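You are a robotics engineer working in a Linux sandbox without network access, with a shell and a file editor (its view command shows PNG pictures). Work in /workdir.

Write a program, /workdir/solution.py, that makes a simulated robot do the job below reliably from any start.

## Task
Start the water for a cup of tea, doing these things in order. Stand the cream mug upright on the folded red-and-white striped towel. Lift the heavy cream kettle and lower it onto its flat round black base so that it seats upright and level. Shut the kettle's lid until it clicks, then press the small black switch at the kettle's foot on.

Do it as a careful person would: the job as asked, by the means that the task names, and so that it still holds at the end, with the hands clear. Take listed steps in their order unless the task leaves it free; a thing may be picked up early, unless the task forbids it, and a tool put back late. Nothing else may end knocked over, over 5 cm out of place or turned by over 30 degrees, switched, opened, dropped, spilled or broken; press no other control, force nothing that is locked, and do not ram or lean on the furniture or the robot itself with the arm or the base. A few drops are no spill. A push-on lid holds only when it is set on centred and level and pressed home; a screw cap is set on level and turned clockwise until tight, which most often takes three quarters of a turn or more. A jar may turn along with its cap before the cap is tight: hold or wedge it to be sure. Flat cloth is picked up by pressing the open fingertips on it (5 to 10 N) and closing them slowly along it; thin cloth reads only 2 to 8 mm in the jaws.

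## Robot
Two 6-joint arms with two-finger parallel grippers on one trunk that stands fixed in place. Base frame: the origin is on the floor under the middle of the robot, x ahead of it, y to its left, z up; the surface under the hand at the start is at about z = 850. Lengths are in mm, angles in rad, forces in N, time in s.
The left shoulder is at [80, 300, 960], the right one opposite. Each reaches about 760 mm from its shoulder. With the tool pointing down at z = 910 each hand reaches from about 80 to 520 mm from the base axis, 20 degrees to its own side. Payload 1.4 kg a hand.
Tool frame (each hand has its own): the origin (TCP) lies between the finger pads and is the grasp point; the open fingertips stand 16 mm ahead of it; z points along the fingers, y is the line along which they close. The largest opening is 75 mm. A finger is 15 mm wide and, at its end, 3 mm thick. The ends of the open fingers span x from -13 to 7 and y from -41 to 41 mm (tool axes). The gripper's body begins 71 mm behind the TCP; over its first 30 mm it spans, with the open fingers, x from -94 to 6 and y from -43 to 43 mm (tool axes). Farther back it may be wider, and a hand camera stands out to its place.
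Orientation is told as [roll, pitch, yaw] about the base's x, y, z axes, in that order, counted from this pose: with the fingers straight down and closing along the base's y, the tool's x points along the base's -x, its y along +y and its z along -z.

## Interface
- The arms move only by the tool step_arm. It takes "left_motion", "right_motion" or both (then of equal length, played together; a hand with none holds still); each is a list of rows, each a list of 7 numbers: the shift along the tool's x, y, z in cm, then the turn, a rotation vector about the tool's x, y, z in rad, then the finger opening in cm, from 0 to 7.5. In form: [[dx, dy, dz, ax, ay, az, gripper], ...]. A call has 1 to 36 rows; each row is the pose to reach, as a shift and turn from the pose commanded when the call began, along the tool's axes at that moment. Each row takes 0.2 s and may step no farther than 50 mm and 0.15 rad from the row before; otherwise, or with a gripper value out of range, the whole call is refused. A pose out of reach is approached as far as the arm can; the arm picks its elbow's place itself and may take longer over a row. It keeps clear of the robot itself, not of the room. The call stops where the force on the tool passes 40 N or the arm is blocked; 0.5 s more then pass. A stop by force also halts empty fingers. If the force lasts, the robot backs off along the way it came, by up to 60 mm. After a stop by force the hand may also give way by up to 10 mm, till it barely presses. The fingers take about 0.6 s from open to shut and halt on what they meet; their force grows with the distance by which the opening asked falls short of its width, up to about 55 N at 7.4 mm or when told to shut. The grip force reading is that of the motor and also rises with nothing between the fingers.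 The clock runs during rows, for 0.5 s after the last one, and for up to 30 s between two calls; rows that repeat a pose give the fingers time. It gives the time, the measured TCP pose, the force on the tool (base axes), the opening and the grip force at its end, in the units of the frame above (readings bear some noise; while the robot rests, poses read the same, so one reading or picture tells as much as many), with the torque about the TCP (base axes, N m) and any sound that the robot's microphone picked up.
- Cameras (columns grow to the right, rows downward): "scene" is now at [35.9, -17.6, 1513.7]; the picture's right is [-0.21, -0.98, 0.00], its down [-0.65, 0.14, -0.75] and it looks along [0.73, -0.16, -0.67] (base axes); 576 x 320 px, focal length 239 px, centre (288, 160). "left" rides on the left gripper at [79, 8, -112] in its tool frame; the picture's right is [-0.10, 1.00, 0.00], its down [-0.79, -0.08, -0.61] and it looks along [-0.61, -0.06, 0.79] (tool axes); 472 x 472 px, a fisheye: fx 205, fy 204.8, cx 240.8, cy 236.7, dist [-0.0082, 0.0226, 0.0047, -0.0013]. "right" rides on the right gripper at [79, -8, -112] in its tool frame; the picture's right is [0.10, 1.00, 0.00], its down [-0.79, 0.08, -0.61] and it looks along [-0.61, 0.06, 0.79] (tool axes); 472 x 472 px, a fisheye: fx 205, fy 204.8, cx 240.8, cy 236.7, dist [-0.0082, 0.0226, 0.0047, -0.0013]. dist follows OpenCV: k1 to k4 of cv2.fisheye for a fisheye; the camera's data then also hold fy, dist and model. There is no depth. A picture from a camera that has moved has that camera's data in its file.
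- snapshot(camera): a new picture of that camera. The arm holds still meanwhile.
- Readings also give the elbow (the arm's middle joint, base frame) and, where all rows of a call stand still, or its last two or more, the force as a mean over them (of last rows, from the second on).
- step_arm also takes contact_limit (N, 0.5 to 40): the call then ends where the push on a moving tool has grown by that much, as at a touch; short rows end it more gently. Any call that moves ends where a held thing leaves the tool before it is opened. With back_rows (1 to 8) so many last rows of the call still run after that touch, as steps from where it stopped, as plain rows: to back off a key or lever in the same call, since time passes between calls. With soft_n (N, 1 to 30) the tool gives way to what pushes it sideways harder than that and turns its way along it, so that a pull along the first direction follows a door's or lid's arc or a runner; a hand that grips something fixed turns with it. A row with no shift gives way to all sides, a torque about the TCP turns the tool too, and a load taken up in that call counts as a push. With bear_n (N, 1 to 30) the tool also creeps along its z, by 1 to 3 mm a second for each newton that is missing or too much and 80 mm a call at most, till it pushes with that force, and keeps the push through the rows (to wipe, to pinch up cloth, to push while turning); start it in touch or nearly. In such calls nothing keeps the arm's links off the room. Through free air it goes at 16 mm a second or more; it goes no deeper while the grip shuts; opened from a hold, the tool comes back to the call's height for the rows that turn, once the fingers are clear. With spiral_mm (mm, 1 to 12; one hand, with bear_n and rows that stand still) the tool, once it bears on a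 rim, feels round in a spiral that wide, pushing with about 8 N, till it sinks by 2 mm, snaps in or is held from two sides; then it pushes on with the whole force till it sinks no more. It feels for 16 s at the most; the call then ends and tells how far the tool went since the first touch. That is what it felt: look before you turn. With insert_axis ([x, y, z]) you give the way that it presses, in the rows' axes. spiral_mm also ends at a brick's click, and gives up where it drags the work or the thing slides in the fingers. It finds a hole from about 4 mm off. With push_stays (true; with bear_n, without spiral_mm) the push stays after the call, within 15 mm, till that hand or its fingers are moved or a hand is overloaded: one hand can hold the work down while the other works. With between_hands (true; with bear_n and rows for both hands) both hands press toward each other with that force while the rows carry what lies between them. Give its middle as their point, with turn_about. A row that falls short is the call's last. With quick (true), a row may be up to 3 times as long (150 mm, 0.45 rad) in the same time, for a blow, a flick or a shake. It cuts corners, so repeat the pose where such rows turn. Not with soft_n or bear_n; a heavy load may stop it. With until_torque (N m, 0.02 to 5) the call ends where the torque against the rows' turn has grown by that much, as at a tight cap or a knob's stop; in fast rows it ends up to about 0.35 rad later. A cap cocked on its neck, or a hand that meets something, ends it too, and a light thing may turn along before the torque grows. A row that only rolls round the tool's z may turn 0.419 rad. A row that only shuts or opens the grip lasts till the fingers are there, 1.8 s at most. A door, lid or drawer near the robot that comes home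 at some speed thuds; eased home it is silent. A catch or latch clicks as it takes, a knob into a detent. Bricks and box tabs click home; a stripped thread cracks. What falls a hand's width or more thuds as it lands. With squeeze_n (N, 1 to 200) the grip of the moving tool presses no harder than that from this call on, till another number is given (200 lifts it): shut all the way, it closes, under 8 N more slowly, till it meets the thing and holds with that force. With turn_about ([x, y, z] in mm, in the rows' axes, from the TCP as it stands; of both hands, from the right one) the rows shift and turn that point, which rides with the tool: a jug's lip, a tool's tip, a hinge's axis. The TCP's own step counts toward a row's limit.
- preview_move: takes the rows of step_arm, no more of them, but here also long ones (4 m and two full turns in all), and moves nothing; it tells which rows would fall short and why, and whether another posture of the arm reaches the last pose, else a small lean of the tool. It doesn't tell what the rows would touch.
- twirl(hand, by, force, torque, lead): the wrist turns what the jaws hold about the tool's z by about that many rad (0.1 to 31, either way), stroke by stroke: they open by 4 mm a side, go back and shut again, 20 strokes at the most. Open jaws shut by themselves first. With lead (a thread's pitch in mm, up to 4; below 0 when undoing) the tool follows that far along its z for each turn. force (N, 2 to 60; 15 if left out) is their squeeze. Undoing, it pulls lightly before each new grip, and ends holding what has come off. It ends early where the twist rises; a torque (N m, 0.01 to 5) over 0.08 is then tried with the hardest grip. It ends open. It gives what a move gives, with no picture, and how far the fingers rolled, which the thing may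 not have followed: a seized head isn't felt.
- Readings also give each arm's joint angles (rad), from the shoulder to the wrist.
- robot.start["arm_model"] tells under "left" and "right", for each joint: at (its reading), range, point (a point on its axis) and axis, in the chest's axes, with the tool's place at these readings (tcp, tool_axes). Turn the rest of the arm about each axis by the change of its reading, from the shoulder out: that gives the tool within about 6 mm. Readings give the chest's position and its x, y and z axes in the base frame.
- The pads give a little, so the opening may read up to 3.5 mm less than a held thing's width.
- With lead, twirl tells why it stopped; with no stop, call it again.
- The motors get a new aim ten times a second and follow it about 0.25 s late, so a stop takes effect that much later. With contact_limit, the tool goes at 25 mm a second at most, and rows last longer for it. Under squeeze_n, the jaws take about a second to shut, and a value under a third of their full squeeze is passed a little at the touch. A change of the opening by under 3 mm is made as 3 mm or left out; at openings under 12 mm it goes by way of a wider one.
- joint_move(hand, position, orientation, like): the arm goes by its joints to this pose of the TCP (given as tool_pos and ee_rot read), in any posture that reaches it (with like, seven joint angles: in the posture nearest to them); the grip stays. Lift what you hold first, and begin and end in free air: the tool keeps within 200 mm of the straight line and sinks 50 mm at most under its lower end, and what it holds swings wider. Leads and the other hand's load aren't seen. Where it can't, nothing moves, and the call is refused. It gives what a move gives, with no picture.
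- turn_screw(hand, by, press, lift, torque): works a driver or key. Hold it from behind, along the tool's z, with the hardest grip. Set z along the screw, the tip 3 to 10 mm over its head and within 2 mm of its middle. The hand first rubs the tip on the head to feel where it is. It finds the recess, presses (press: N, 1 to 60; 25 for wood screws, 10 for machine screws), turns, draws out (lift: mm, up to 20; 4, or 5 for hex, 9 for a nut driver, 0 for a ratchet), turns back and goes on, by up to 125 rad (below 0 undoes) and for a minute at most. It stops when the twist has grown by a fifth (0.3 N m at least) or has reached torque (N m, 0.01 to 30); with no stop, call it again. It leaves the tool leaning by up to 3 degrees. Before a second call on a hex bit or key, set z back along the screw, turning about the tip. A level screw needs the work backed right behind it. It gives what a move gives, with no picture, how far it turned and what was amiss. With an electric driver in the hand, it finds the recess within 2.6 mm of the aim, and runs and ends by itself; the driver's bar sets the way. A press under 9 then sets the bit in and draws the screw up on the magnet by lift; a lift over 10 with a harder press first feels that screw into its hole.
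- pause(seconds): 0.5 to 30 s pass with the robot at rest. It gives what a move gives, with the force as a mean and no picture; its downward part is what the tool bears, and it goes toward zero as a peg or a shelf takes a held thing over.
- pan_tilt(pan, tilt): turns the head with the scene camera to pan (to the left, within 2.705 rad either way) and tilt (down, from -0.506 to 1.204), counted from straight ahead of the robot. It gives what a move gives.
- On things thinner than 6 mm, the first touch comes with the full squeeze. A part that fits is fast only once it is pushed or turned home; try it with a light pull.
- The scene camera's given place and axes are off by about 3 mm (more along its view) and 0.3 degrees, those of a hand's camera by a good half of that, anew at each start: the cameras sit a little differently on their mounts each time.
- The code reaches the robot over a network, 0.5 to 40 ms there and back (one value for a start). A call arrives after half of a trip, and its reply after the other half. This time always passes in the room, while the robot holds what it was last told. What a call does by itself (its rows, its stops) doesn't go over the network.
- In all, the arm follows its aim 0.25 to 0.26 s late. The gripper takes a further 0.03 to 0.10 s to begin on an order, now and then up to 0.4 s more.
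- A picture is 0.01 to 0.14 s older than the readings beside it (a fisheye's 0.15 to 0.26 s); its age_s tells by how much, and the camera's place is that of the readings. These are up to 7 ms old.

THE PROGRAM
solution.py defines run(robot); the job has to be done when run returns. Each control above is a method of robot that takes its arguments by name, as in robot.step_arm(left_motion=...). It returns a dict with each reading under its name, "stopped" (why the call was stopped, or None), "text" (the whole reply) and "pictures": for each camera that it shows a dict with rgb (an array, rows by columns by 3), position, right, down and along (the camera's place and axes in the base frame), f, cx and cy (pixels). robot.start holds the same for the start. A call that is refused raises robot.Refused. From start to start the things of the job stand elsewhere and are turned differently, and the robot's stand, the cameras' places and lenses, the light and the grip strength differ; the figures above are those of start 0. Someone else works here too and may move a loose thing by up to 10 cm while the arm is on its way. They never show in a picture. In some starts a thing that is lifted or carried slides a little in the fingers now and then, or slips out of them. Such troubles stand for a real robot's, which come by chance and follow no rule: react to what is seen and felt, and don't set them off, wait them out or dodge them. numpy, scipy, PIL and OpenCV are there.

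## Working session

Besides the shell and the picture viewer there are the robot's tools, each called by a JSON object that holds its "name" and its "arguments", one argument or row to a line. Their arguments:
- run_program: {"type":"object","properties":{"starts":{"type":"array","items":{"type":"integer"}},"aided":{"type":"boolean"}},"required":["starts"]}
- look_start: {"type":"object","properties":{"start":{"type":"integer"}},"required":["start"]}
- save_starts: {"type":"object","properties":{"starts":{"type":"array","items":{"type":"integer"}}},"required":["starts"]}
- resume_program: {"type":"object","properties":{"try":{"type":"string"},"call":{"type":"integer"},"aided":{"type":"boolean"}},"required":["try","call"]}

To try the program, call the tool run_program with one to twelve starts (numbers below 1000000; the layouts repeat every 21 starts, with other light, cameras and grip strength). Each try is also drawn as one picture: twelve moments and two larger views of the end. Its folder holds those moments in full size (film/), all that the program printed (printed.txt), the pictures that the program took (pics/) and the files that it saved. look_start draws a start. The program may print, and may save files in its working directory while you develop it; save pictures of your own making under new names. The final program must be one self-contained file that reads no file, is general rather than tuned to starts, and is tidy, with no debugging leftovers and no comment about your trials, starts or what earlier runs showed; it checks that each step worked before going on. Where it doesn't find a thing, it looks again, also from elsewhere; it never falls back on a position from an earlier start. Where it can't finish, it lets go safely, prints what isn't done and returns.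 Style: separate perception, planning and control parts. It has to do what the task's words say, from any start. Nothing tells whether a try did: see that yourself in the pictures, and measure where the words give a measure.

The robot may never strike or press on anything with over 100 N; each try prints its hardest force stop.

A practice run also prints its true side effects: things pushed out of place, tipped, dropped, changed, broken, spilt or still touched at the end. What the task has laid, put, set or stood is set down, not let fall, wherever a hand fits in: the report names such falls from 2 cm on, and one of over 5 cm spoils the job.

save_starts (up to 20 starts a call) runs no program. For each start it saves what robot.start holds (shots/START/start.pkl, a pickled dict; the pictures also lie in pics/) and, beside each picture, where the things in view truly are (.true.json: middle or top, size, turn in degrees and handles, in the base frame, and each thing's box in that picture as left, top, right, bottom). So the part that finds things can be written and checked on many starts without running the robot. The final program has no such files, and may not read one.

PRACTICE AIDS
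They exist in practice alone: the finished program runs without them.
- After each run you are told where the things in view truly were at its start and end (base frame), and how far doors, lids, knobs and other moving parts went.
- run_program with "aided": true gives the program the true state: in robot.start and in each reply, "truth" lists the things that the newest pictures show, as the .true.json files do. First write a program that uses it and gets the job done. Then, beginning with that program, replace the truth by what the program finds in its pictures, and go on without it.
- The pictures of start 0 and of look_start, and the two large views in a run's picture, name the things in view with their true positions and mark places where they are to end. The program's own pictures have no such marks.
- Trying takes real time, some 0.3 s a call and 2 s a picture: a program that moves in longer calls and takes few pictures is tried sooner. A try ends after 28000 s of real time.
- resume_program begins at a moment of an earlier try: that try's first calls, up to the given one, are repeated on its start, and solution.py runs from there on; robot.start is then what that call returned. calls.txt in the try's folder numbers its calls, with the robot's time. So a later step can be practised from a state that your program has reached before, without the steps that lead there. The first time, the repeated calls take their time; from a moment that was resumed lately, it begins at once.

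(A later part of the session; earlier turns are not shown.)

{"name": "run_program", "arguments": {
  "starts": [100,101,102,103,104,105,106,107,108,109,110,111]
}}

```text
start 100: the program ran to its end; ended at 214 s after 134 calls; force stops 1, the hardest at 40 N; side effects: none; picture: runs/049_start100/film.png
truly, at the start (base frame, mm): mug middle [458.0, -87.0, 897.0], turned 17.0 degrees; folded tea towel middle [548.0, 242.0, 858.0], turned 110.0 degrees; kettle middle [635.0, -38.0, 948.0], turned -93.0 degrees; kettle base top [664.0, -238.0, 867.0], turned -3.0 degrees; kettle lid middle [634.0, -60.0, 1106.0], turned to 81.9 degrees (shut 0.0, open 82.0); kettle switch middle [537.0, -57.0, 872.0], turned to -0.0 degrees (shut 0.0, open 14.0); wooden spoon middle [455.0, -430.0, 858.0], turned -93.0 degrees; tasting bowl middle [502.0, 501.0, 878.0], turned -3.0 degrees; tasting counter fifth bay top drawer middle [558.0, 295.0, 706.0], slid to -0.0 (shut 0.0, open 336.0); kettle base middle [664.0, -238.0, 861.0], turned -93.0 degrees; tasting bowl middle [509.0, 641.0, 878.0], turned -3.0 degrees; rice cooker heat dial middle [778.0, 375.0, 902.0], turned to 210.0 degrees (shut 210.0, open 0.0); tasting counter fifth bay middle drawer middle [551.0, 295.0, 501.0], slid to 0.0 (shut 0.0, open 336.0); tasting counter sixth door middle [392.0, -291.0, 461.0], turned to 0.0 degrees (shut 0.0, open 92.0)
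truly, at the end (base frame, mm): mug middle [555.0, 255.0, 914.0], turned 47.0 degrees; folded tea towel middle [548.0, 242.0, 858.0], turned 110.0 degrees; kettle middle [656.0, -271.0, 964.0], turned -105.0 degrees; kettle base top [665.0, -238.0, 867.0], turned -3.0 degrees; kettle lid middle [664.0, -244.0, 1065.0], turned to -0.0 degrees (shut 0.0, open 82.0); kettle switch middle [558.0, -270.0, 879.0], turned to 14.0 degrees (shut 0.0, open 14.0); wooden spoon middle [455.0, -430.0, 858.0], turned -93.0 degrees; tasting bowl middle [502.0, 501.0, 878.0], turned -3.0 degrees; tasting bowl middle [509.0, 641.0, 878.0], turned -3.0 degrees; tasting bowl middle [516.0, 780.0, 878.0], turned -3.0 degrees
truly, parts that move: kettle lid turns from 0 (shut) to 82 (open) degrees: 81.9 at the start, -0 to 81.9 on the way, -0 at the end; kettle switch turns from 0 (shut) to 14 (open) degrees: -0 at the start, -0 to 14 on the way, 14 at the end; tasting counter fifth bay top drawer slides from 0 (shut) to 336 (open) mm: -0 at the start, -0 to -0 on the way, -0 at the end; rice cooker heat dial turns from 210 (shut) to 0 (open) degrees: 210 at the start, 210 to 210 on the way, 210 at the end; tasting counter fifth bay middle drawer slides from 0 (shut) to 336 (open) mm: 0 at the start, 0 to 0 on the way, 0 at the end; tasting counter sixth door turns from 0 (shut) to 92 (open) degrees: 0 at the start, 0 to 0 on the way, 0 at the end; blender speed dial turns from 0 (shut) to 120 (open) degrees: 0 at the start, 0 to 0 on the way, 0 at the end
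Done: the mug stands on the towel; the kettle sits on its base; the lid is shut; the switch is on.

start 101: the program ran to its end; ended at 398 s after 223 calls; force stops 0; side effects: none; picture: runs/049_start101/film.png
truly, at the start (base frame, mm): mug middle [547.0, -180.0, 897.0], turned -3.0 degrees; folded tea towel middle [603.0, 343.0, 858.0], turned -116.0 degrees; kettle middle [660.0, 87.0, 948.0], turned -133.0 degrees; kettle base top [714.0, -196.0, 867.0], turned -1.0 degrees; kettle lid middle [645.0, 71.0, 1106.0], turned to 81.9 degrees (shut 0.0, open 82.0); kettle switch middle [572.0, 135.0, 872.0], turned to -0.0 degrees (shut 0.0, open 14.0); tasting bowl middle [533.0, 539.0, 878.0], turned -1.0 degrees; tasting counter fifth bay top drawer middle [589.0, 156.0, 706.0], slid to -0.0 (shut 0.0, open 336.0); wooden spoon middle [504.0, -572.0, 858.0], turned -91.0 degrees; kettle base middle [714.0, -196.0, 861.0], turned -91.0 degrees; tasting bowl middle [536.0, 679.0, 878.0], turned -1.0 degrees; rice cooker heat dial middle [808.0, 241.0, 902.0], turned to 210.0 degrees (shut 210.0, open 0.0); tasting counter sixth door middle [439.0, -434.0, 461.0], turned to 0.0 degrees (shut 0.0, open 92.0)
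truly, at the end (base frame, mm): mug middle [618.0, 337.0, 914.0], turned 25.0 degrees; folded tea towel middle [603.0, 343.0, 858.0], turned -116.0 degrees; kettle middle [724.0, -225.0, 964.0], turned -73.0 degrees; kettle base top [714.0, -196.0, 867.0], turned -2.0 degrees; kettle lid middle [716.0, -198.0, 1065.0], turned to -0.0 degrees (shut 0.0, open 82.0); kettle switch middle [639.0, -274.0, 879.0], turned to 14.0 degrees (shut 0.0, open 14.0); tasting bowl middle [533.0, 539.0, 878.0], turned -1.0 degrees; wooden spoon middle [504.0, -572.0, 858.0], turned -91.0 degrees; tasting bowl middle [536.0, 679.0, 878.0], turned -1.0 degrees; tasting bowl middle [540.0, 819.0, 878.0], turned -1.0 degrees
truly, parts that move: kettle lid turns from 0 (shut) to 82 (open) degrees: 81.9 at the start, -0 to 81.9 on the way, -0 at the end; kettle switch turns from 0 (shut) to 14 (open) degrees: -0 at the start, -0 to 14 on the way, 14 at the end; tasting counter fifth bay top drawer slides from 0 (shut) to 336 (open) mm: -0 at the start, -0 to -0 on the way, -0 at the end; rice cooker heat dial turns from 210 (shut) to 0 (open) degrees: 210 at the start, 210 to 210 on the way, 210 at the end; tasting counter sixth door turns from 0 (shut) to 92 (open) degrees: 0 at the start, 0 to 0 on the way, 0 at the end; blender speed dial turns from 0 (shut) to 120 (open) degrees: 0 at the start, 0 to 0 on the way, 0 at the end
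Trouble before the kettle sits on its base: the kettle no longer hangs in the fingers as it was taken.
Done: the mug stands on the towel; the kettle sits on its base; the lid is shut; the switch is on.

start 102: the program ran to its end; ended at 261 s after 154 calls; force stops 0; side effects: none; picture: runs/049_start102/film.png
truly, at the start (base frame, mm): mug middle [487.0, 85.0, 897.0], turned -6.0 degrees; folded tea towel middle [581.0, 342.0, 858.0], turned 115.0 degrees; kettle middle [666.0, 71.0, 948.0], turned -102.0 degrees; kettle base top [596.0, -236.0, 867.0], turned 77.0 degrees; kettle lid middle [662.0, 50.0, 1106.0], turned to 81.9 degrees (shut 0.0, open 82.0); kettle switch middle [566.0, 67.0, 872.0], turned to -0.0 degrees (shut 0.0, open 14.0); kettle base middle [596.0, -236.0, 861.0], turned -13.0 degrees; wooden spoon middle [441.0, -525.0, 858.0], turned -94.0 degrees; tasting counter fifth bay top drawer middle [556.0, 198.0, 706.0], slid to -0.0 (shut 0.0, open 336.0); tasting bowl middle [516.0, 613.0, 878.0], turned -4.0 degrees; rice cooker heat dial middle [777.0, 275.0, 902.0], turned to 210.0 degrees (shut 210.0, open 0.0); tasting counter fifth bay middle drawer middle [549.0, 199.0, 501.0], slid to 0.0 (shut 0.0, open 336.0); tasting counter sixth door middle [381.0, -385.0, 461.0], turned to 0.0 degrees (shut 0.0, open 92.0)
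truly, at the end (base frame, mm): mug middle [596.0, 338.0, 914.0], turned 31.0 degrees; folded tea towel middle [581.0, 342.0, 858.0], turned 115.0 degrees; kettle middle [589.0, -266.0, 964.0], turned -105.0 degrees; kettle base top [596.0, -236.0, 867.0], turned 77.0 degrees; kettle lid middle [597.0, -239.0, 1065.0], turned to -0.0 degrees (shut 0.0, open 82.0); kettle switch middle [490.0, -264.0, 879.0], turned to 14.0 degrees (shut 0.0, open 14.0); wooden spoon middle [441.0, -525.0, 858.0], turned -94.0 degrees; tasting bowl middle [516.0, 613.0, 878.0], turned -4.0 degrees; tasting bowl middle [525.0, 752.0, 878.0], turned -4.0 degrees
truly, parts that move: kettle lid turns from 0 (shut) to 82 (open) degrees: 81.9 at the start, -0 to 81.9 on the way, -0 at the end; kettle switch turns from 0 (shut) to 14 (open) degrees: -0 at the start, -0 to 14 on the way, 14 at the end; tasting counter fifth bay top drawer slides from 0 (shut) to 336 (open) mm: -0 at the start, -0 to -0 on the way, -0 at the end; rice cooker heat dial turns from 210 (shut) to 0 (open) degrees: 210 at the start, 210 to 210 on the way, 210 at the end; tasting counter fifth bay middle drawer slides from 0 (shut) to 336 (open) mm: 0 at the start, 0 to 0 on the way, 0 at the end; tasting counter sixth door turns from 0 (shut) to 92 (open) degrees: 0 at the start, 0 to 0 on the way, 0 at the end; blender speed dial turns from 0 (shut) to 120 (open) degrees: 0 at the start, 0 to 0 on the way, 0 at the end; food steamer heat dial turns from 210 (shut) to 0 (open) degrees: 210 at the start, 210 to 210 on the way, 210 at the end
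Done: the mug stands on the towel; the kettle sits on its base; the lid is shut; the switch is on.

start 103: the program ran to its end; ended at 321 s after 188 calls; force stops 0; side effects: none; picture: runs/049_start103/film.png
truly, at the start (base frame, mm): mug middle [499.0, -199.0, 897.0], turned -79.0 degrees; folded tea towel middle [588.0, 176.0, 858.0], turned 58.0 degrees; kettle middle [696.0, -77.0, 948.0], turned -79.0 degrees; kettle base top [706.0, -312.0, 867.0], turned -176.0 degrees; kettle lid middle [700.0, -98.0, 1106.0], turned to 81.9 degrees (shut 0.0, open 82.0); kettle switch middle [606.0, -119.0, 872.0], turned to -0.0 degrees (shut 0.0, open 14.0); tasting bowl middle [425.0, 406.0, 878.0], turned 7.0 degrees; wooden spoon middle [528.0, -480.0, 858.0], turned -83.0 degrees; tasting bowl middle [408.0, 545.0, 878.0], turned 7.0 degrees; tasting counter fifth bay top drawer middle [509.0, 252.0, 706.0], slid to -0.0 (shut 0.0, open 336.0); kettle base middle [706.0, -312.0, 861.0], turned 94.0 degrees; tasting bowl middle [392.0, 684.0, 878.0], turned 7.0 degrees; rice cooker heat dial middle [714.0, 367.0, 902.0], turned to 210.0 degrees (shut 210.0, open 0.0); tasting counter sixth door middle [443.0, -353.0, 461.0], turned to 0.0 degrees (shut 0.0, open 92.0); tasting counter fifth bay middle drawer middle [502.0, 251.0, 501.0], slid to 0.0 (shut 0.0, open 336.0)
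truly, at the end (base frame, mm): mug middle [597.0, 153.0, 914.0], turned -54.0 degrees; folded tea towel middle [588.0, 176.0, 858.0], turned 58.0 degrees; kettle middle [699.0, -342.0, 964.0], turned -105.0 degrees; kettle lid middle [707.0, -315.0, 1065.0], turned to -0.0 degrees (shut 0.0, open 82.0); kettle switch middle [601.0, -340.0, 879.0], turned to 14.0 degrees (shut 0.0, open 14.0); tasting bowl middle [408.0, 545.0, 878.0], turned 7.0 degrees; tasting bowl middle [425.0, 406.0, 878.0], turned 7.0 degrees; tasting bowl middle [392.0, 684.0, 878.0], turned 7.0 degrees; wooden spoon middle [528.0, -480.0, 858.0], turned -83.0 degrees
truly, parts that move: kettle lid turns from 0 (shut) to 82 (open) degrees: 81.9 at the start, -0 to 82 on the way, -0 at the end; kettle switch turns from 0 (shut) to 14 (open) degrees: -0 at the start, -0 to 14 on the way, 14 at the end; tasting counter fifth bay top drawer slides from 0 (shut) to 336 (open) mm: -0 at the start, -0 to -0 on the way, -0 at the end; rice cooker heat dial turns from 210 (shut) to 0 (open) degrees: 210 at the start, 210 to 210 on the way, 210 at the end; tasting counter sixth door turns from 0 (shut) to 92 (open) degrees: 0 at the start, 0 to 0 on the way, 0 at the end; tasting counter fifth bay middle drawer slides from 0 (shut) to 336 (open) mm: 0 at the start, 0 to 0 on the way, 0 at the end; blender speed dial turns from 0 (shut) to 120 (open) degrees: 0 at the start, 0 to 0 on the way, 0 at the end
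Done: the mug stands on the towel; the kettle sits on its base; the lid is shut; the switch is on.

start 104: the program ran to its end; ended at 296 s after 183 calls; force stops 0; side effects: none; picture: runs/049_start104/film.png
truly, at the start (base frame, mm): mug middle [501.0, -297.0, 897.0], turned -77.0 degrees; folded tea towel middle [577.0, 106.0, 858.0], turned 123.0 degrees; kettle middle [752.0, -220.0, 948.0], turned -87.0 degrees; kettle base top [620.0, -498.0, 867.0], turned -99.0 degrees; kettle lid middle [754.0, -242.0, 1106.0], turned to 81.9 degrees (shut 0.0, open 82.0); kettle switch middle [657.0, -249.0, 872.0], turned to -0.0 degrees (shut 0.0, open 14.0); tasting bowl middle [557.0, 310.0, 878.0], turned -5.0 degrees; tasting bowl middle [570.0, 450.0, 878.0], turned -5.0 degrees; tasting counter fifth bay top drawer middle [608.0, 135.0, 706.0], slid to -0.0 (shut 0.0, open 336.0); tasting bowl middle [582.0, 589.0, 878.0], turned -5.0 degrees; wooden spoon middle [477.0, -585.0, 858.0], turned -95.0 degrees; kettle base middle [620.0, -498.0, 861.0], turned 171.0 degrees; rice cooker heat dial middle [832.0, 206.0, 902.0], turned to 210.0 degrees (shut 210.0, open 0.0)
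truly, at the end (base frame, mm): mug middle [587.0, 87.0, 914.0], turned -48.0 degrees; folded tea towel middle [577.0, 106.0, 858.0], turned 123.0 degrees; kettle middle [607.0, -528.0, 964.0], turned -120.0 degrees; kettle lid middle [621.0, -504.0, 1065.0], turned to -0.0 degrees (shut 0.0, open 82.0); kettle switch middle [512.0, -501.0, 879.0], turned to 14.0 degrees (shut 0.0, open 14.0); wooden spoon middle [477.0, -585.0, 858.0], turned -95.0 degrees; tasting bowl middle [570.0, 450.0, 878.0], turned -5.0 degrees; tasting bowl middle [582.0, 589.0, 878.0], turned -5.0 degrees; tasting bowl middle [557.0, 310.0, 878.0], turned -5.0 degrees; kettle base middle [620.0, -498.0, 861.0], turned 171.0 degrees; tasting bowl middle [595.0, 729.0, 878.0], turned -5.0 degrees
truly, parts that move: kettle lid turns from 0 (shut) to 82 (open) degrees: 81.9 at the start, -0 to 82 on the way, -0 at the end; kettle switch turns from 0 (shut) to 14 (open) degrees: -0 at the start, -0 to 14 on the way, 14 at the end; tasting counter fifth bay top drawer slides from 0 (shut) to 336 (open) mm: -0 at the start, -0 to -0 on the way, -0 at the end; rice cooker heat dial turns from 210 (shut) to 0 (open) degrees: 210 at the start, 210 to 210 on the way, 210 at the end; blender speed dial turns from 0 (shut) to 120 (open) degrees: 0 at the start, 0 to 0 on the way, 0 at the end; tasting counter sixth door turns from 0 (shut) to 92 (open) degrees: 0 at the start, 0 to 0 on the way, 0 at the end
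Done: the mug stands on the towel; the kettle sits on its base; the lid is shut; the switch is on.

start 105: the program ran to its end; ended at 205 s after 131 calls; force stops 0; side effects: none; picture: runs/049_start105/film.png
truly, at the start (base frame, mm): mug middle [463.0, -151.0, 897.0], turned 106.0 degrees; folded tea towel middle [487.0, 132.0, 858.0], turned -137.0 degrees; kettle middle [669.0, -136.0, 948.0], turned -85.0 degrees; kettle base top [712.0, -389.0, 867.0], turned -175.0 degrees; kettle lid middle [672.0, -157.0, 1106.0], turned to 81.9 degrees (shut 0.0, open 82.0); kettle switch middle [575.0, -167.0, 872.0], turned to -0.0 degrees (shut 0.0, open 14.0); tasting bowl middle [467.0, 381.0, 878.0], turned 5.0 degrees; tasting bowl middle [456.0, 521.0, 878.0], turned 5.0 degrees; wooden spoon middle [540.0, -518.0, 858.0], turned -85.0 degrees; tasting counter fifth bay top drawer middle [547.0, 214.0, 706.0], slid to -0.0 (shut 0.0, open 336.0); kettle base middle [712.0, -389.0, 861.0], turned 95.0 degrees; tasting bowl middle [444.0, 660.0, 878.0], turned 5.0 degrees; tasting counter sixth door middle [460.0, -388.0, 461.0], turned to 0.0 degrees (shut 0.0, open 92.0); rice cooker heat dial middle [755.0, 322.0, 902.0], turned to 210.0 degrees (shut 210.0, open 0.0)
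truly, at the end (base frame, mm): mug middle [472.0, 135.0, 914.0], turned 125.0 degrees; folded tea towel middle [487.0, 132.0, 858.0], turned -137.0 degrees; kettle middle [701.0, -421.0, 964.0], turned -104.0 degrees; kettle lid middle [708.0, -394.0, 1065.0], turned to -0.0 degrees (shut 0.0, open 82.0); kettle switch middle [603.0, -421.0, 879.0], turned to 14.0 degrees (shut 0.0, open 14.0); tasting bowl middle [456.0, 521.0, 878.0], turned 5.0 degrees; tasting bowl middle [467.0, 381.0, 878.0], turned 5.0 degrees; tasting bowl middle [444.0, 660.0, 878.0], turned 5.0 degrees; wooden spoon middle [540.0, -518.0, 858.0], turned -85.0 degrees; tasting bowl middle [433.0, 800.0, 878.0], turned 5.0 degrees
truly, parts that move: kettle lid turns from 0 (shut) to 82 (open) degrees: 81.9 at the start, -0 to 82 on the way, -0 at the end; kettle switch turns from 0 (shut) to 14 (open) degrees: -0 at the start, -0 to 14 on the way, 14 at the end; tasting counter fifth bay top drawer slides from 0 (shut) to 336 (open) mm: -0 at the start, -0 to -0 on the way, -0 at the end; tasting counter sixth door turns from 0 (shut) to 92 (open) degrees: 0 at the start, 0 to 0 on the way, 0 at the end; rice cooker heat dial turns from 210 (shut) to 0 (open) degrees: 210 at the start, 210 to 210 on the way, 210 at the end; blender speed dial turns from 0 (shut) to 120 (open) degrees: 0 at the start, 0 to 0 on the way, 0 at the end
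Done: the mug stands on the towel; the kettle sits on its base; the lid is shut; the switch is on.

start 106: the program ran to its end; ended at 293 s after 175 calls; force stops 0; side effects: none; picture: runs/049_start106/film.png
truly, at the start (base frame, mm): mug middle [511.0, -68.0, 897.0], turned -176.0 degrees; folded tea towel middle [528.0, 422.0, 858.0], turned -87.0 degrees; kettle middle [648.0, 189.0, 948.0], turned -163.0 degrees; kettle base top [712.0, -53.0, 867.0], turned 3.0 degrees; kettle lid middle [627.0, 182.0, 1106.0], turned to 81.9 degrees (shut 0.0, open 82.0); kettle switch middle [596.0, 274.0, 872.0], turned to -0.0 degrees (shut 0.0, open 14.0); tasting counter fifth bay top drawer middle [562.0, 238.0, 706.0], slid to -0.0 (shut 0.0, open 336.0); wooden spoon middle [536.0, -494.0, 858.0], turned -87.0 degrees; tasting bowl middle [471.0, 665.0, 878.0], turned 3.0 degrees; rice cooker heat dial middle [773.0, 340.0, 902.0], turned to 210.0 degrees (shut 210.0, open 0.0); kettle base middle [712.0, -53.0, 861.0], turned -87.0 degrees; tasting counter fifth bay middle drawer middle [555.0, 237.0, 501.0], slid to 0.0 (shut 0.0, open 336.0); tasting counter sixth door middle [460.0, -362.0, 461.0], turned to 0.0 degrees (shut 0.0, open 92.0)
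truly, at the end (base frame, mm): mug middle [510.0, 400.0, 914.0], turned -127.0 degrees; folded tea towel middle [528.0, 422.0, 858.0], turned -87.0 degrees; kettle middle [714.0, -87.0, 964.0], turned -90.0 degrees; kettle lid middle [715.0, -59.0, 1065.0], turned to -0.0 degrees (shut 0.0, open 82.0); kettle switch middle [619.0, -111.0, 879.0], turned to 14.0 degrees (shut 0.0, open 14.0); tasting bowl middle [471.0, 665.0, 878.0], turned 3.0 degrees; wooden spoon middle [536.0, -494.0, 858.0], turned -87.0 degrees; tasting bowl middle [463.0, 805.0, 878.0], turned 3.0 degrees
truly, parts that move: kettle lid turns from 0 (shut) to 82 (open) degrees: 81.9 at the start, -0 to 82 on the way, -0 at the end; kettle switch turns from 0 (shut) to 14 (open) degrees: -0 at the start, -0 to 14 on the way, 14 at the end; tasting counter fifth bay top drawer slides from 0 (shut) to 336 (open) mm: -0 at the start, -0 to -0 on the way, -0 at the end; rice cooker heat dial turns from 210 (shut) to 0 (open) degrees: 210 at the start, 210 to 210 on the way, 210 at the end; tasting counter fifth bay middle drawer slides from 0 (shut) to 336 (open) mm: 0 at the start, 0 to 0 on the way, 0 at the end; tasting counter sixth door turns from 0 (shut) to 92 (open) degrees: 0 at the start, 0 to 0 on the way, 0 at the end; blender speed dial turns from 0 (shut) to 120 (open) degrees: 0 at the start, 0 to 0 on the way, 0 at the end; food steamer heat dial turns from 210 (shut) to 0 (open) degrees: 210 at the start, 210 to 210 on the way, 210 at the end
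Done: the mug stands on the towel; the kettle sits on its base; the lid is shut; the switch is on.

start 107: the program ran to its end; ended at 284 s after 164 calls; force stops 0; side effects: none; picture: runs/049_start107/film.png
truly, at the start (base frame, mm): mug middle [470.0, -107.0, 897.0], turned 81.0 degrees; folded tea towel middle [527.0, 173.0, 858.0], turned -34.0 degrees; kettle middle [723.0, -54.0, 948.0], turned -94.0 degrees; kettle base top [625.0, -341.0, 867.0], turned -7.0 degrees; kettle lid middle [722.0, -76.0, 1106.0], turned to 81.9 degrees (shut 0.0, open 82.0); kettle switch middle [625.0, -71.0, 872.0], turned to -0.0 degrees (shut 0.0, open 14.0); tasting bowl middle [475.0, 480.0, 878.0], turned -3.0 degrees; kettle base middle [625.0, -341.0, 861.0], turned -97.0 degrees; wooden spoon middle [477.0, -541.0, 858.0], turned -93.0 degrees; tasting counter fifth bay top drawer middle [581.0, 184.0, 706.0], slid to -0.0 (shut 0.0, open 336.0); tasting bowl middle [482.0, 620.0, 878.0], turned -3.0 degrees; rice cooker heat dial middle [801.0, 263.0, 902.0], turned to 210.0 degrees (shut 210.0, open 0.0); tasting counter sixth door middle [415.0, -402.0, 461.0], turned to 0.0 degrees (shut 0.0, open 92.0); tasting counter fifth bay middle drawer middle [573.0, 184.0, 501.0], slid to 0.0 (shut 0.0, open 336.0); saucepan middle [830.0, -419.0, 899.0], turned -93.0 degrees; saucepan lid middle [834.0, -336.0, 965.0], turned -93.0 degrees
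truly, at the end (base frame, mm): mug middle [515.0, 185.0, 914.0], turned 113.0 degrees; folded tea towel middle [527.0, 173.0, 858.0], turned -34.0 degrees; kettle middle [620.0, -371.0, 964.0], turned -104.0 degrees; kettle lid middle [628.0, -344.0, 1065.0], turned to -0.0 degrees (shut 0.0, open 82.0); kettle switch middle [522.0, -371.0, 879.0], turned to 14.0 degrees (shut 0.0, open 14.0); tasting bowl middle [475.0, 480.0, 878.0], turned -3.0 degrees; wooden spoon middle [477.0, -541.0, 858.0], turned -93.0 degrees; tasting bowl middle [482.0, 620.0, 878.0], turned -3.0 degrees; tasting bowl middle [489.0, 760.0, 878.0], turned -3.0 degrees
truly, parts that move: kettle lid turns from 0 (shut) to 82 (open) degrees: 81.9 at the start, -0 to 81.9 on the way, -0 at the end; kettle switch turns from 0 (shut) to 14 (open) degrees: -0 at the start, -0 to 14 on the way, 14 at the end; tasting counter fifth bay top drawer slides from 0 (shut) to 336 (open) mm: -0 at the start, -0 to -0 on the way, -0 at the end; rice cooker heat dial turns from 210 (shut) to 0 (open) degrees: 210 at the start, 210 to 210 on the way, 210 at the end; tasting counter sixth door turns from 0 (shut) to 92 (open) degrees: 0 at the start, 0 to 0 on the way, 0 at the end; tasting counter fifth bay middle drawer slides from 0 (shut) to 336 (open) mm: 0 at the start, 0 to 0 on the way, 0 at the end; blender speed dial turns from 0 (shut) to 120 (open) degrees: 0 at the start, 0 to 0 on the way, 0 at the end
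Done: the mug stands on the towel; the kettle sits on its base; the lid is shut; the switch is on.

start 108: the program ran to its end; ended at 283 s after 162 calls; force stops 0; side effects: none; picture: runs/049_start108/film.png
truly, at the start (base frame, mm): mug middle [461.0, -155.0, 897.0], turned -117.0 degrees; folded tea towel middle [622.0, 268.0, 858.0], turned 53.0 degrees; kettle middle [677.0, 8.0, 948.0], turned -176.0 degrees; kettle base top [682.0, -352.0, 867.0], turned -108.0 degrees; kettle lid middle [656.0, 6.0, 1106.0], turned to 81.9 degrees (shut 0.0, open 82.0); kettle switch middle [648.0, 103.0, 872.0], turned to -0.0 degrees (shut 0.0, open 14.0); tasting bowl middle [573.0, 510.0, 878.0], turned -6.0 degrees; kettle base middle [682.0, -352.0, 861.0], turned 162.0 degrees; wooden spoon middle [468.0, -572.0, 858.0], turned -96.0 degrees; tasting counter fifth bay top drawer middle [605.0, 147.0, 706.0], slid to -0.0 (shut 0.0, open 336.0); tasting bowl middle [587.0, 649.0, 878.0], turned -6.0 degrees; rice cooker heat dial middle [829.0, 217.0, 902.0], turned to 210.0 degrees (shut 210.0, open 0.0); tasting counter sixth door middle [413.0, -430.0, 461.0], turned to 0.0 degrees (shut 0.0, open 92.0)
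truly, at the end (base frame, mm): mug middle [610.0, 261.0, 914.0], turned -90.0 degrees; folded tea towel middle [622.0, 268.0, 858.0], turned 53.0 degrees; kettle middle [675.0, -383.0, 964.0], turned -105.0 degrees; kettle lid middle [682.0, -356.0, 1065.0], turned to -0.0 degrees (shut 0.0, open 82.0); kettle switch middle [576.0, -381.0, 879.0], turned to 14.0 degrees (shut 0.0, open 14.0); wooden spoon middle [468.0, -572.0, 858.0], turned -96.0 degrees; tasting bowl middle [573.0, 510.0, 878.0], turned -6.0 degrees; tasting bowl middle [587.0, 649.0, 878.0], turned -6.0 degrees
truly, parts that move: kettle lid turns from 0 (shut) to 82 (open) degrees: 81.9 at the start, -0 to 81.9 on the way, -0 at the end; kettle switch turns from 0 (shut) to 14 (open) degrees: -0 at the start, -0 to 14 on the way, 14 at the end; tasting counter fifth bay top drawer slides from 0 (shut) to 336 (open) mm: -0 at the start, -0 to -0 on the way, -0 at the end; rice cooker heat dial turns from 210 (shut) to 0 (open) degrees: 210 at the start, 210 to 210 on the way, 210 at the end; tasting counter sixth door turns from 0 (shut) to 92 (open) degrees: 0 at the start, 0 to 0 on the way, 0 at the end; blender speed dial turns from 0 (shut) to 120 (open) degrees: 0 at the start, 0 to 0 on the way, 0 at the end; food steamer heat dial turns from 210 (shut) to 0 (open) degrees: 210 at the start, 210 to 210 on the way, 210 at the end
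Done: the mug stands on the towel; the kettle sits on its base; the lid is shut; the switch is on.

start 109: the program ran to its end; ended at 217 s after 129 calls; force stops 0; side effects: none; picture: runs/049_start109/film.png
truly, at the start (base frame, mm): mug middle [453.0, 159.0, 897.0], turned 81.0 degrees; folded tea towel middle [518.0, 453.0, 858.0], turned -75.0 degrees; kettle middle [647.0, 175.0, 948.0], turned -83.0 degrees; kettle base top [664.0, -83.0, 867.0], turned 104.0 degrees; kettle lid middle [650.0, 153.0, 1106.0], turned to 81.9 degrees (shut 0.0, open 82.0); kettle switch middle [554.0, 139.0, 872.0], turned to -0.0 degrees (shut 0.0, open 14.0); tasting counter fifth bay top drawer middle [538.0, 294.0, 706.0], slid to -0.0 (shut 0.0, open 336.0); wooden spoon middle [560.0, -438.0, 858.0], turned -83.0 degrees; kettle base middle [664.0, -83.0, 861.0], turned 14.0 degrees; rice cooker heat dial middle [742.0, 410.0, 902.0], turned to 210.0 degrees (shut 210.0, open 0.0); tasting bowl middle [424.0, 683.0, 878.0], turned 7.0 degrees; tasting counter fifth bay middle drawer middle [531.0, 293.0, 501.0], slid to 0.0 (shut 0.0, open 336.0); tasting counter sixth door middle [475.0, -311.0, 461.0], turned to 0.0 degrees (shut 0.0, open 92.0)
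truly, at the end (base frame, mm): mug middle [516.0, 467.0, 914.0], turned 114.0 degrees; folded tea towel middle [518.0, 453.0, 858.0], turned -75.0 degrees; kettle middle [643.0, -105.0, 964.0], turned -135.0 degrees; kettle lid middle [663.0, -86.0, 1065.0], turned to -0.0 degrees (shut 0.0, open 82.0); kettle switch middle [559.0, -55.0, 879.0], turned to 14.0 degrees (shut 0.0, open 14.0); tasting bowl middle [424.0, 683.0, 878.0], turned 7.0 degrees; wooden spoon middle [560.0, -438.0, 858.0], turned -83.0 degrees
truly, parts that move: kettle lid turns from 0 (shut) to 82 (open) degrees: 81.9 at the start, -0 to 82 on the way, -0 at the end; kettle switch turns from 0 (shut) to 14 (open) degrees: -0 at the start, -0 to 14 on the way, 14 at the end; tasting counter fifth bay top drawer slides from 0 (shut) to 336 (open) mm: -0 at the start, -0 to -0 on the way, -0 at the end; rice cooker heat dial turns from 210 (shut) to 0 (open) degrees: 210 at the start, 210 to 210 on the way, 210 at the end; tasting counter fifth bay middle drawer slides from 0 (shut) to 336 (open) mm: 0 at the start, 0 to 0 on the way, 0 at the end; tasting counter sixth door turns from 0 (shut) to 92 (open) degrees: 0 at the start, 0 to 0 on the way, 0 at the end; blender speed dial turns from 0 (shut) to 120 (open) degrees: 0 at the start, 0 to 0 on the way, 0 at the end
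Done: the mug stands on the towel; the kettle sits on its base; the lid is shut; the switch is on.

start 110: the program ran to its end; ended at 348 s after 200 calls; force stops 0; side effects: none; picture: runs/049_start110/film.png
truly, at the start (base frame, mm): mug middle [496.0, -100.0, 897.0], turned 78.0 degrees; folded tea towel middle [571.0, 411.0, 858.0], turned -84.0 degrees; kettle middle [626.0, 149.0, 948.0], turned -72.0 degrees; kettle base top [697.0, -123.0, 867.0], turned 0.0 degrees; kettle lid middle [633.0, 129.0, 1106.0], turned to 81.9 degrees (shut 0.0, open 82.0); kettle switch middle [542.0, 96.0, 872.0], turned to -0.0 degrees (shut 0.0, open 14.0); tasting counter fifth bay top drawer middle [562.0, 180.0, 706.0], slid to -0.0 (shut 0.0, open 336.0); wooden spoon middle [498.0, -549.0, 858.0], turned -90.0 degrees; tasting bowl middle [494.0, 606.0, 878.0], turned 0.0 degrees; kettle base middle [697.0, -123.0, 861.0], turned -90.0 degrees; rice cooker heat dial middle [778.0, 272.0, 902.0], turned to 210.0 degrees (shut 210.0, open 0.0); tasting counter fifth bay middle drawer middle [555.0, 180.0, 501.0], slid to 0.0 (shut 0.0, open 336.0); tasting counter sixth door middle [429.0, -414.0, 461.0], turned to 0.0 degrees (shut 0.0, open 92.0)
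truly, at the end (base frame, mm): mug middle [568.0, 409.0, 914.0], turned 123.0 degrees; folded tea towel middle [571.0, 411.0, 858.0], turned -84.0 degrees; kettle middle [697.0, -157.0, 964.0], turned -90.0 degrees; kettle base top [697.0, -123.0, 867.0], turned 0.0 degrees; kettle lid middle [698.0, -129.0, 1065.0], turned to -0.0 degrees (shut 0.0, open 82.0); kettle switch middle [602.0, -181.0, 879.0], turned to 14.0 degrees (shut 0.0, open 14.0); tasting bowl middle [494.0, 606.0, 878.0], turned 0.0 degrees; wooden spoon middle [498.0, -549.0, 858.0], turned -90.0 degrees; tasting bowl middle [494.0, 746.0, 878.0], turned 0.0 degrees
truly, parts that move: kettle lid turns from 0 (shut) to 82 (open) degrees: 81.9 at the start, -0 to 81.9 on the way, -0 at the end; kettle switch turns from 0 (shut) to 14 (open) degrees: -0 at the start, -0 to 14 on the way, 14 at the end; tasting counter fifth bay top drawer slides from 0 (shut) to 336 (open) mm: -0 at the start, -0 to -0 on the way, -0 at the end; rice cooker heat dial turns from 210 (shut) to 0 (open) degrees: 210 at the start, 210 to 210 on the way, 210 at the end; tasting counter fifth bay middle drawer slides from 0 (shut) to 336 (open) mm: 0 at the start, 0 to 0 on the way, 0 at the end; tasting counter sixth door turns from 0 (shut) to 92 (open) degrees: 0 at the start, 0 to 0 on the way, 0 at the end; blender speed dial turns from 0 (shut) to 120 (open) degrees: 0 at the start, 0 to 0 on the way, 0 at the end; food steamer heat dial turns from 210 (shut) to 0 (open) degrees: 210 at the start, 210 to 210 on the way, 210 at the end
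Trouble before the mug stands on the towel: the mug has slid in the fingers.
Trouble before the mug stands on the towel: the left hand's camera doesn't show the mug where it was.
Done: the mug stands on the towel; the kettle sits on its base; the lid is shut; the switch is on.

start 111: the program ran to its end; ended at 207 s after 132 calls; force stops 0; side effects: none; picture: runs/049_start111/film.png
truly, at the start (base frame, mm): mug middle [449.0, -142.0, 897.0], turned -80.0 degrees; folded tea towel middle [486.0, 157.0, 858.0], turned -166.0 degrees; kettle middle [631.0, -100.0, 948.0], turned -89.0 degrees; kettle base top [634.0, -412.0, 867.0], turned 174.0 degrees; kettle lid middle [632.0, -121.0, 1106.0], turned to 81.9 degrees (shut 0.0, open 82.0); kettle switch middle [535.0, -125.0, 872.0], turned to -0.0 degrees (shut 0.0, open 14.0); tasting bowl middle [465.0, 430.0, 878.0], turned 1.0 degrees; tasting counter fifth bay top drawer middle [534.0, 201.0, 706.0], slid to -0.0 (shut 0.0, open 336.0); wooden spoon middle [476.0, -529.0, 858.0], turned -89.0 degrees; kettle base middle [634.0, -412.0, 861.0], turned 84.0 degrees; tasting bowl middle [463.0, 570.0, 878.0], turned 1.0 degrees; rice cooker heat dial middle [749.0, 294.0, 902.0], turned to 210.0 degrees (shut 210.0, open 0.0); tasting counter fifth bay middle drawer middle [527.0, 201.0, 501.0], slid to 0.0 (shut 0.0, open 336.0); tasting counter sixth door middle [405.0, -394.0, 461.0], turned to 0.0 degrees (shut 0.0, open 92.0)
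truly, at the end (base frame, mm): mug middle [490.0, 137.0, 914.0], turned -48.0 degrees; folded tea towel middle [486.0, 157.0, 858.0], turned -166.0 degrees; kettle middle [619.0, -438.0, 964.0], turned -119.0 degrees; kettle lid middle [633.0, -414.0, 1065.0], turned to -0.0 degrees (shut 0.0, open 82.0); kettle switch middle [524.0, -412.0, 879.0], turned to 14.0 degrees (shut 0.0, open 14.0); tasting bowl middle [465.0, 430.0, 878.0], turned 1.0 degrees; tasting bowl middle [463.0, 570.0, 878.0], turned 1.0 degrees; wooden spoon middle [476.0, -529.0, 858.0], turned -89.0 degrees; tasting bowl middle [462.0, 710.0, 878.0], turned 1.0 degrees; kettle base middle [634.0, -412.0, 861.0], turned 84.0 degrees; tasting bowl middle [460.0, 850.0, 878.0], turned 1.0 degrees
truly, parts that move: kettle lid turns from 0 (shut) to 82 (open) degrees: 81.9 at the start, -0 to 81.9 on the way, -0 at the end; kettle switch turns from 0 (shut) to 14 (open) degrees: -0 at the start, -0 to 14 on the way, 14 at the end; tasting counter fifth bay top drawer slides from 0 (shut) to 336 (open) mm: -0 at the start, -0 to -0 on the way, -0 at the end; rice cooker heat dial turns from 210 (shut) to 0 (open) degrees: 210 at the start, 210 to 210 on the way, 210 at the end; tasting counter fifth bay middle drawer slides from 0 (shut) to 336 (open) mm: 0 at the start, 0 to 0 on the way, 0 at the end; tasting counter sixth door turns from 0 (shut) to 92 (open) degrees: 0 at the start, 0 to 0 on the way, 0 at the end; blender speed dial turns from 0 (shut) to 120 (open) degrees: 0 at the start, 0 to 0 on the way, 0 at the end
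Done: the mug stands on the towel; the kettle sits on its base; the lid is shut; the switch is on.
```

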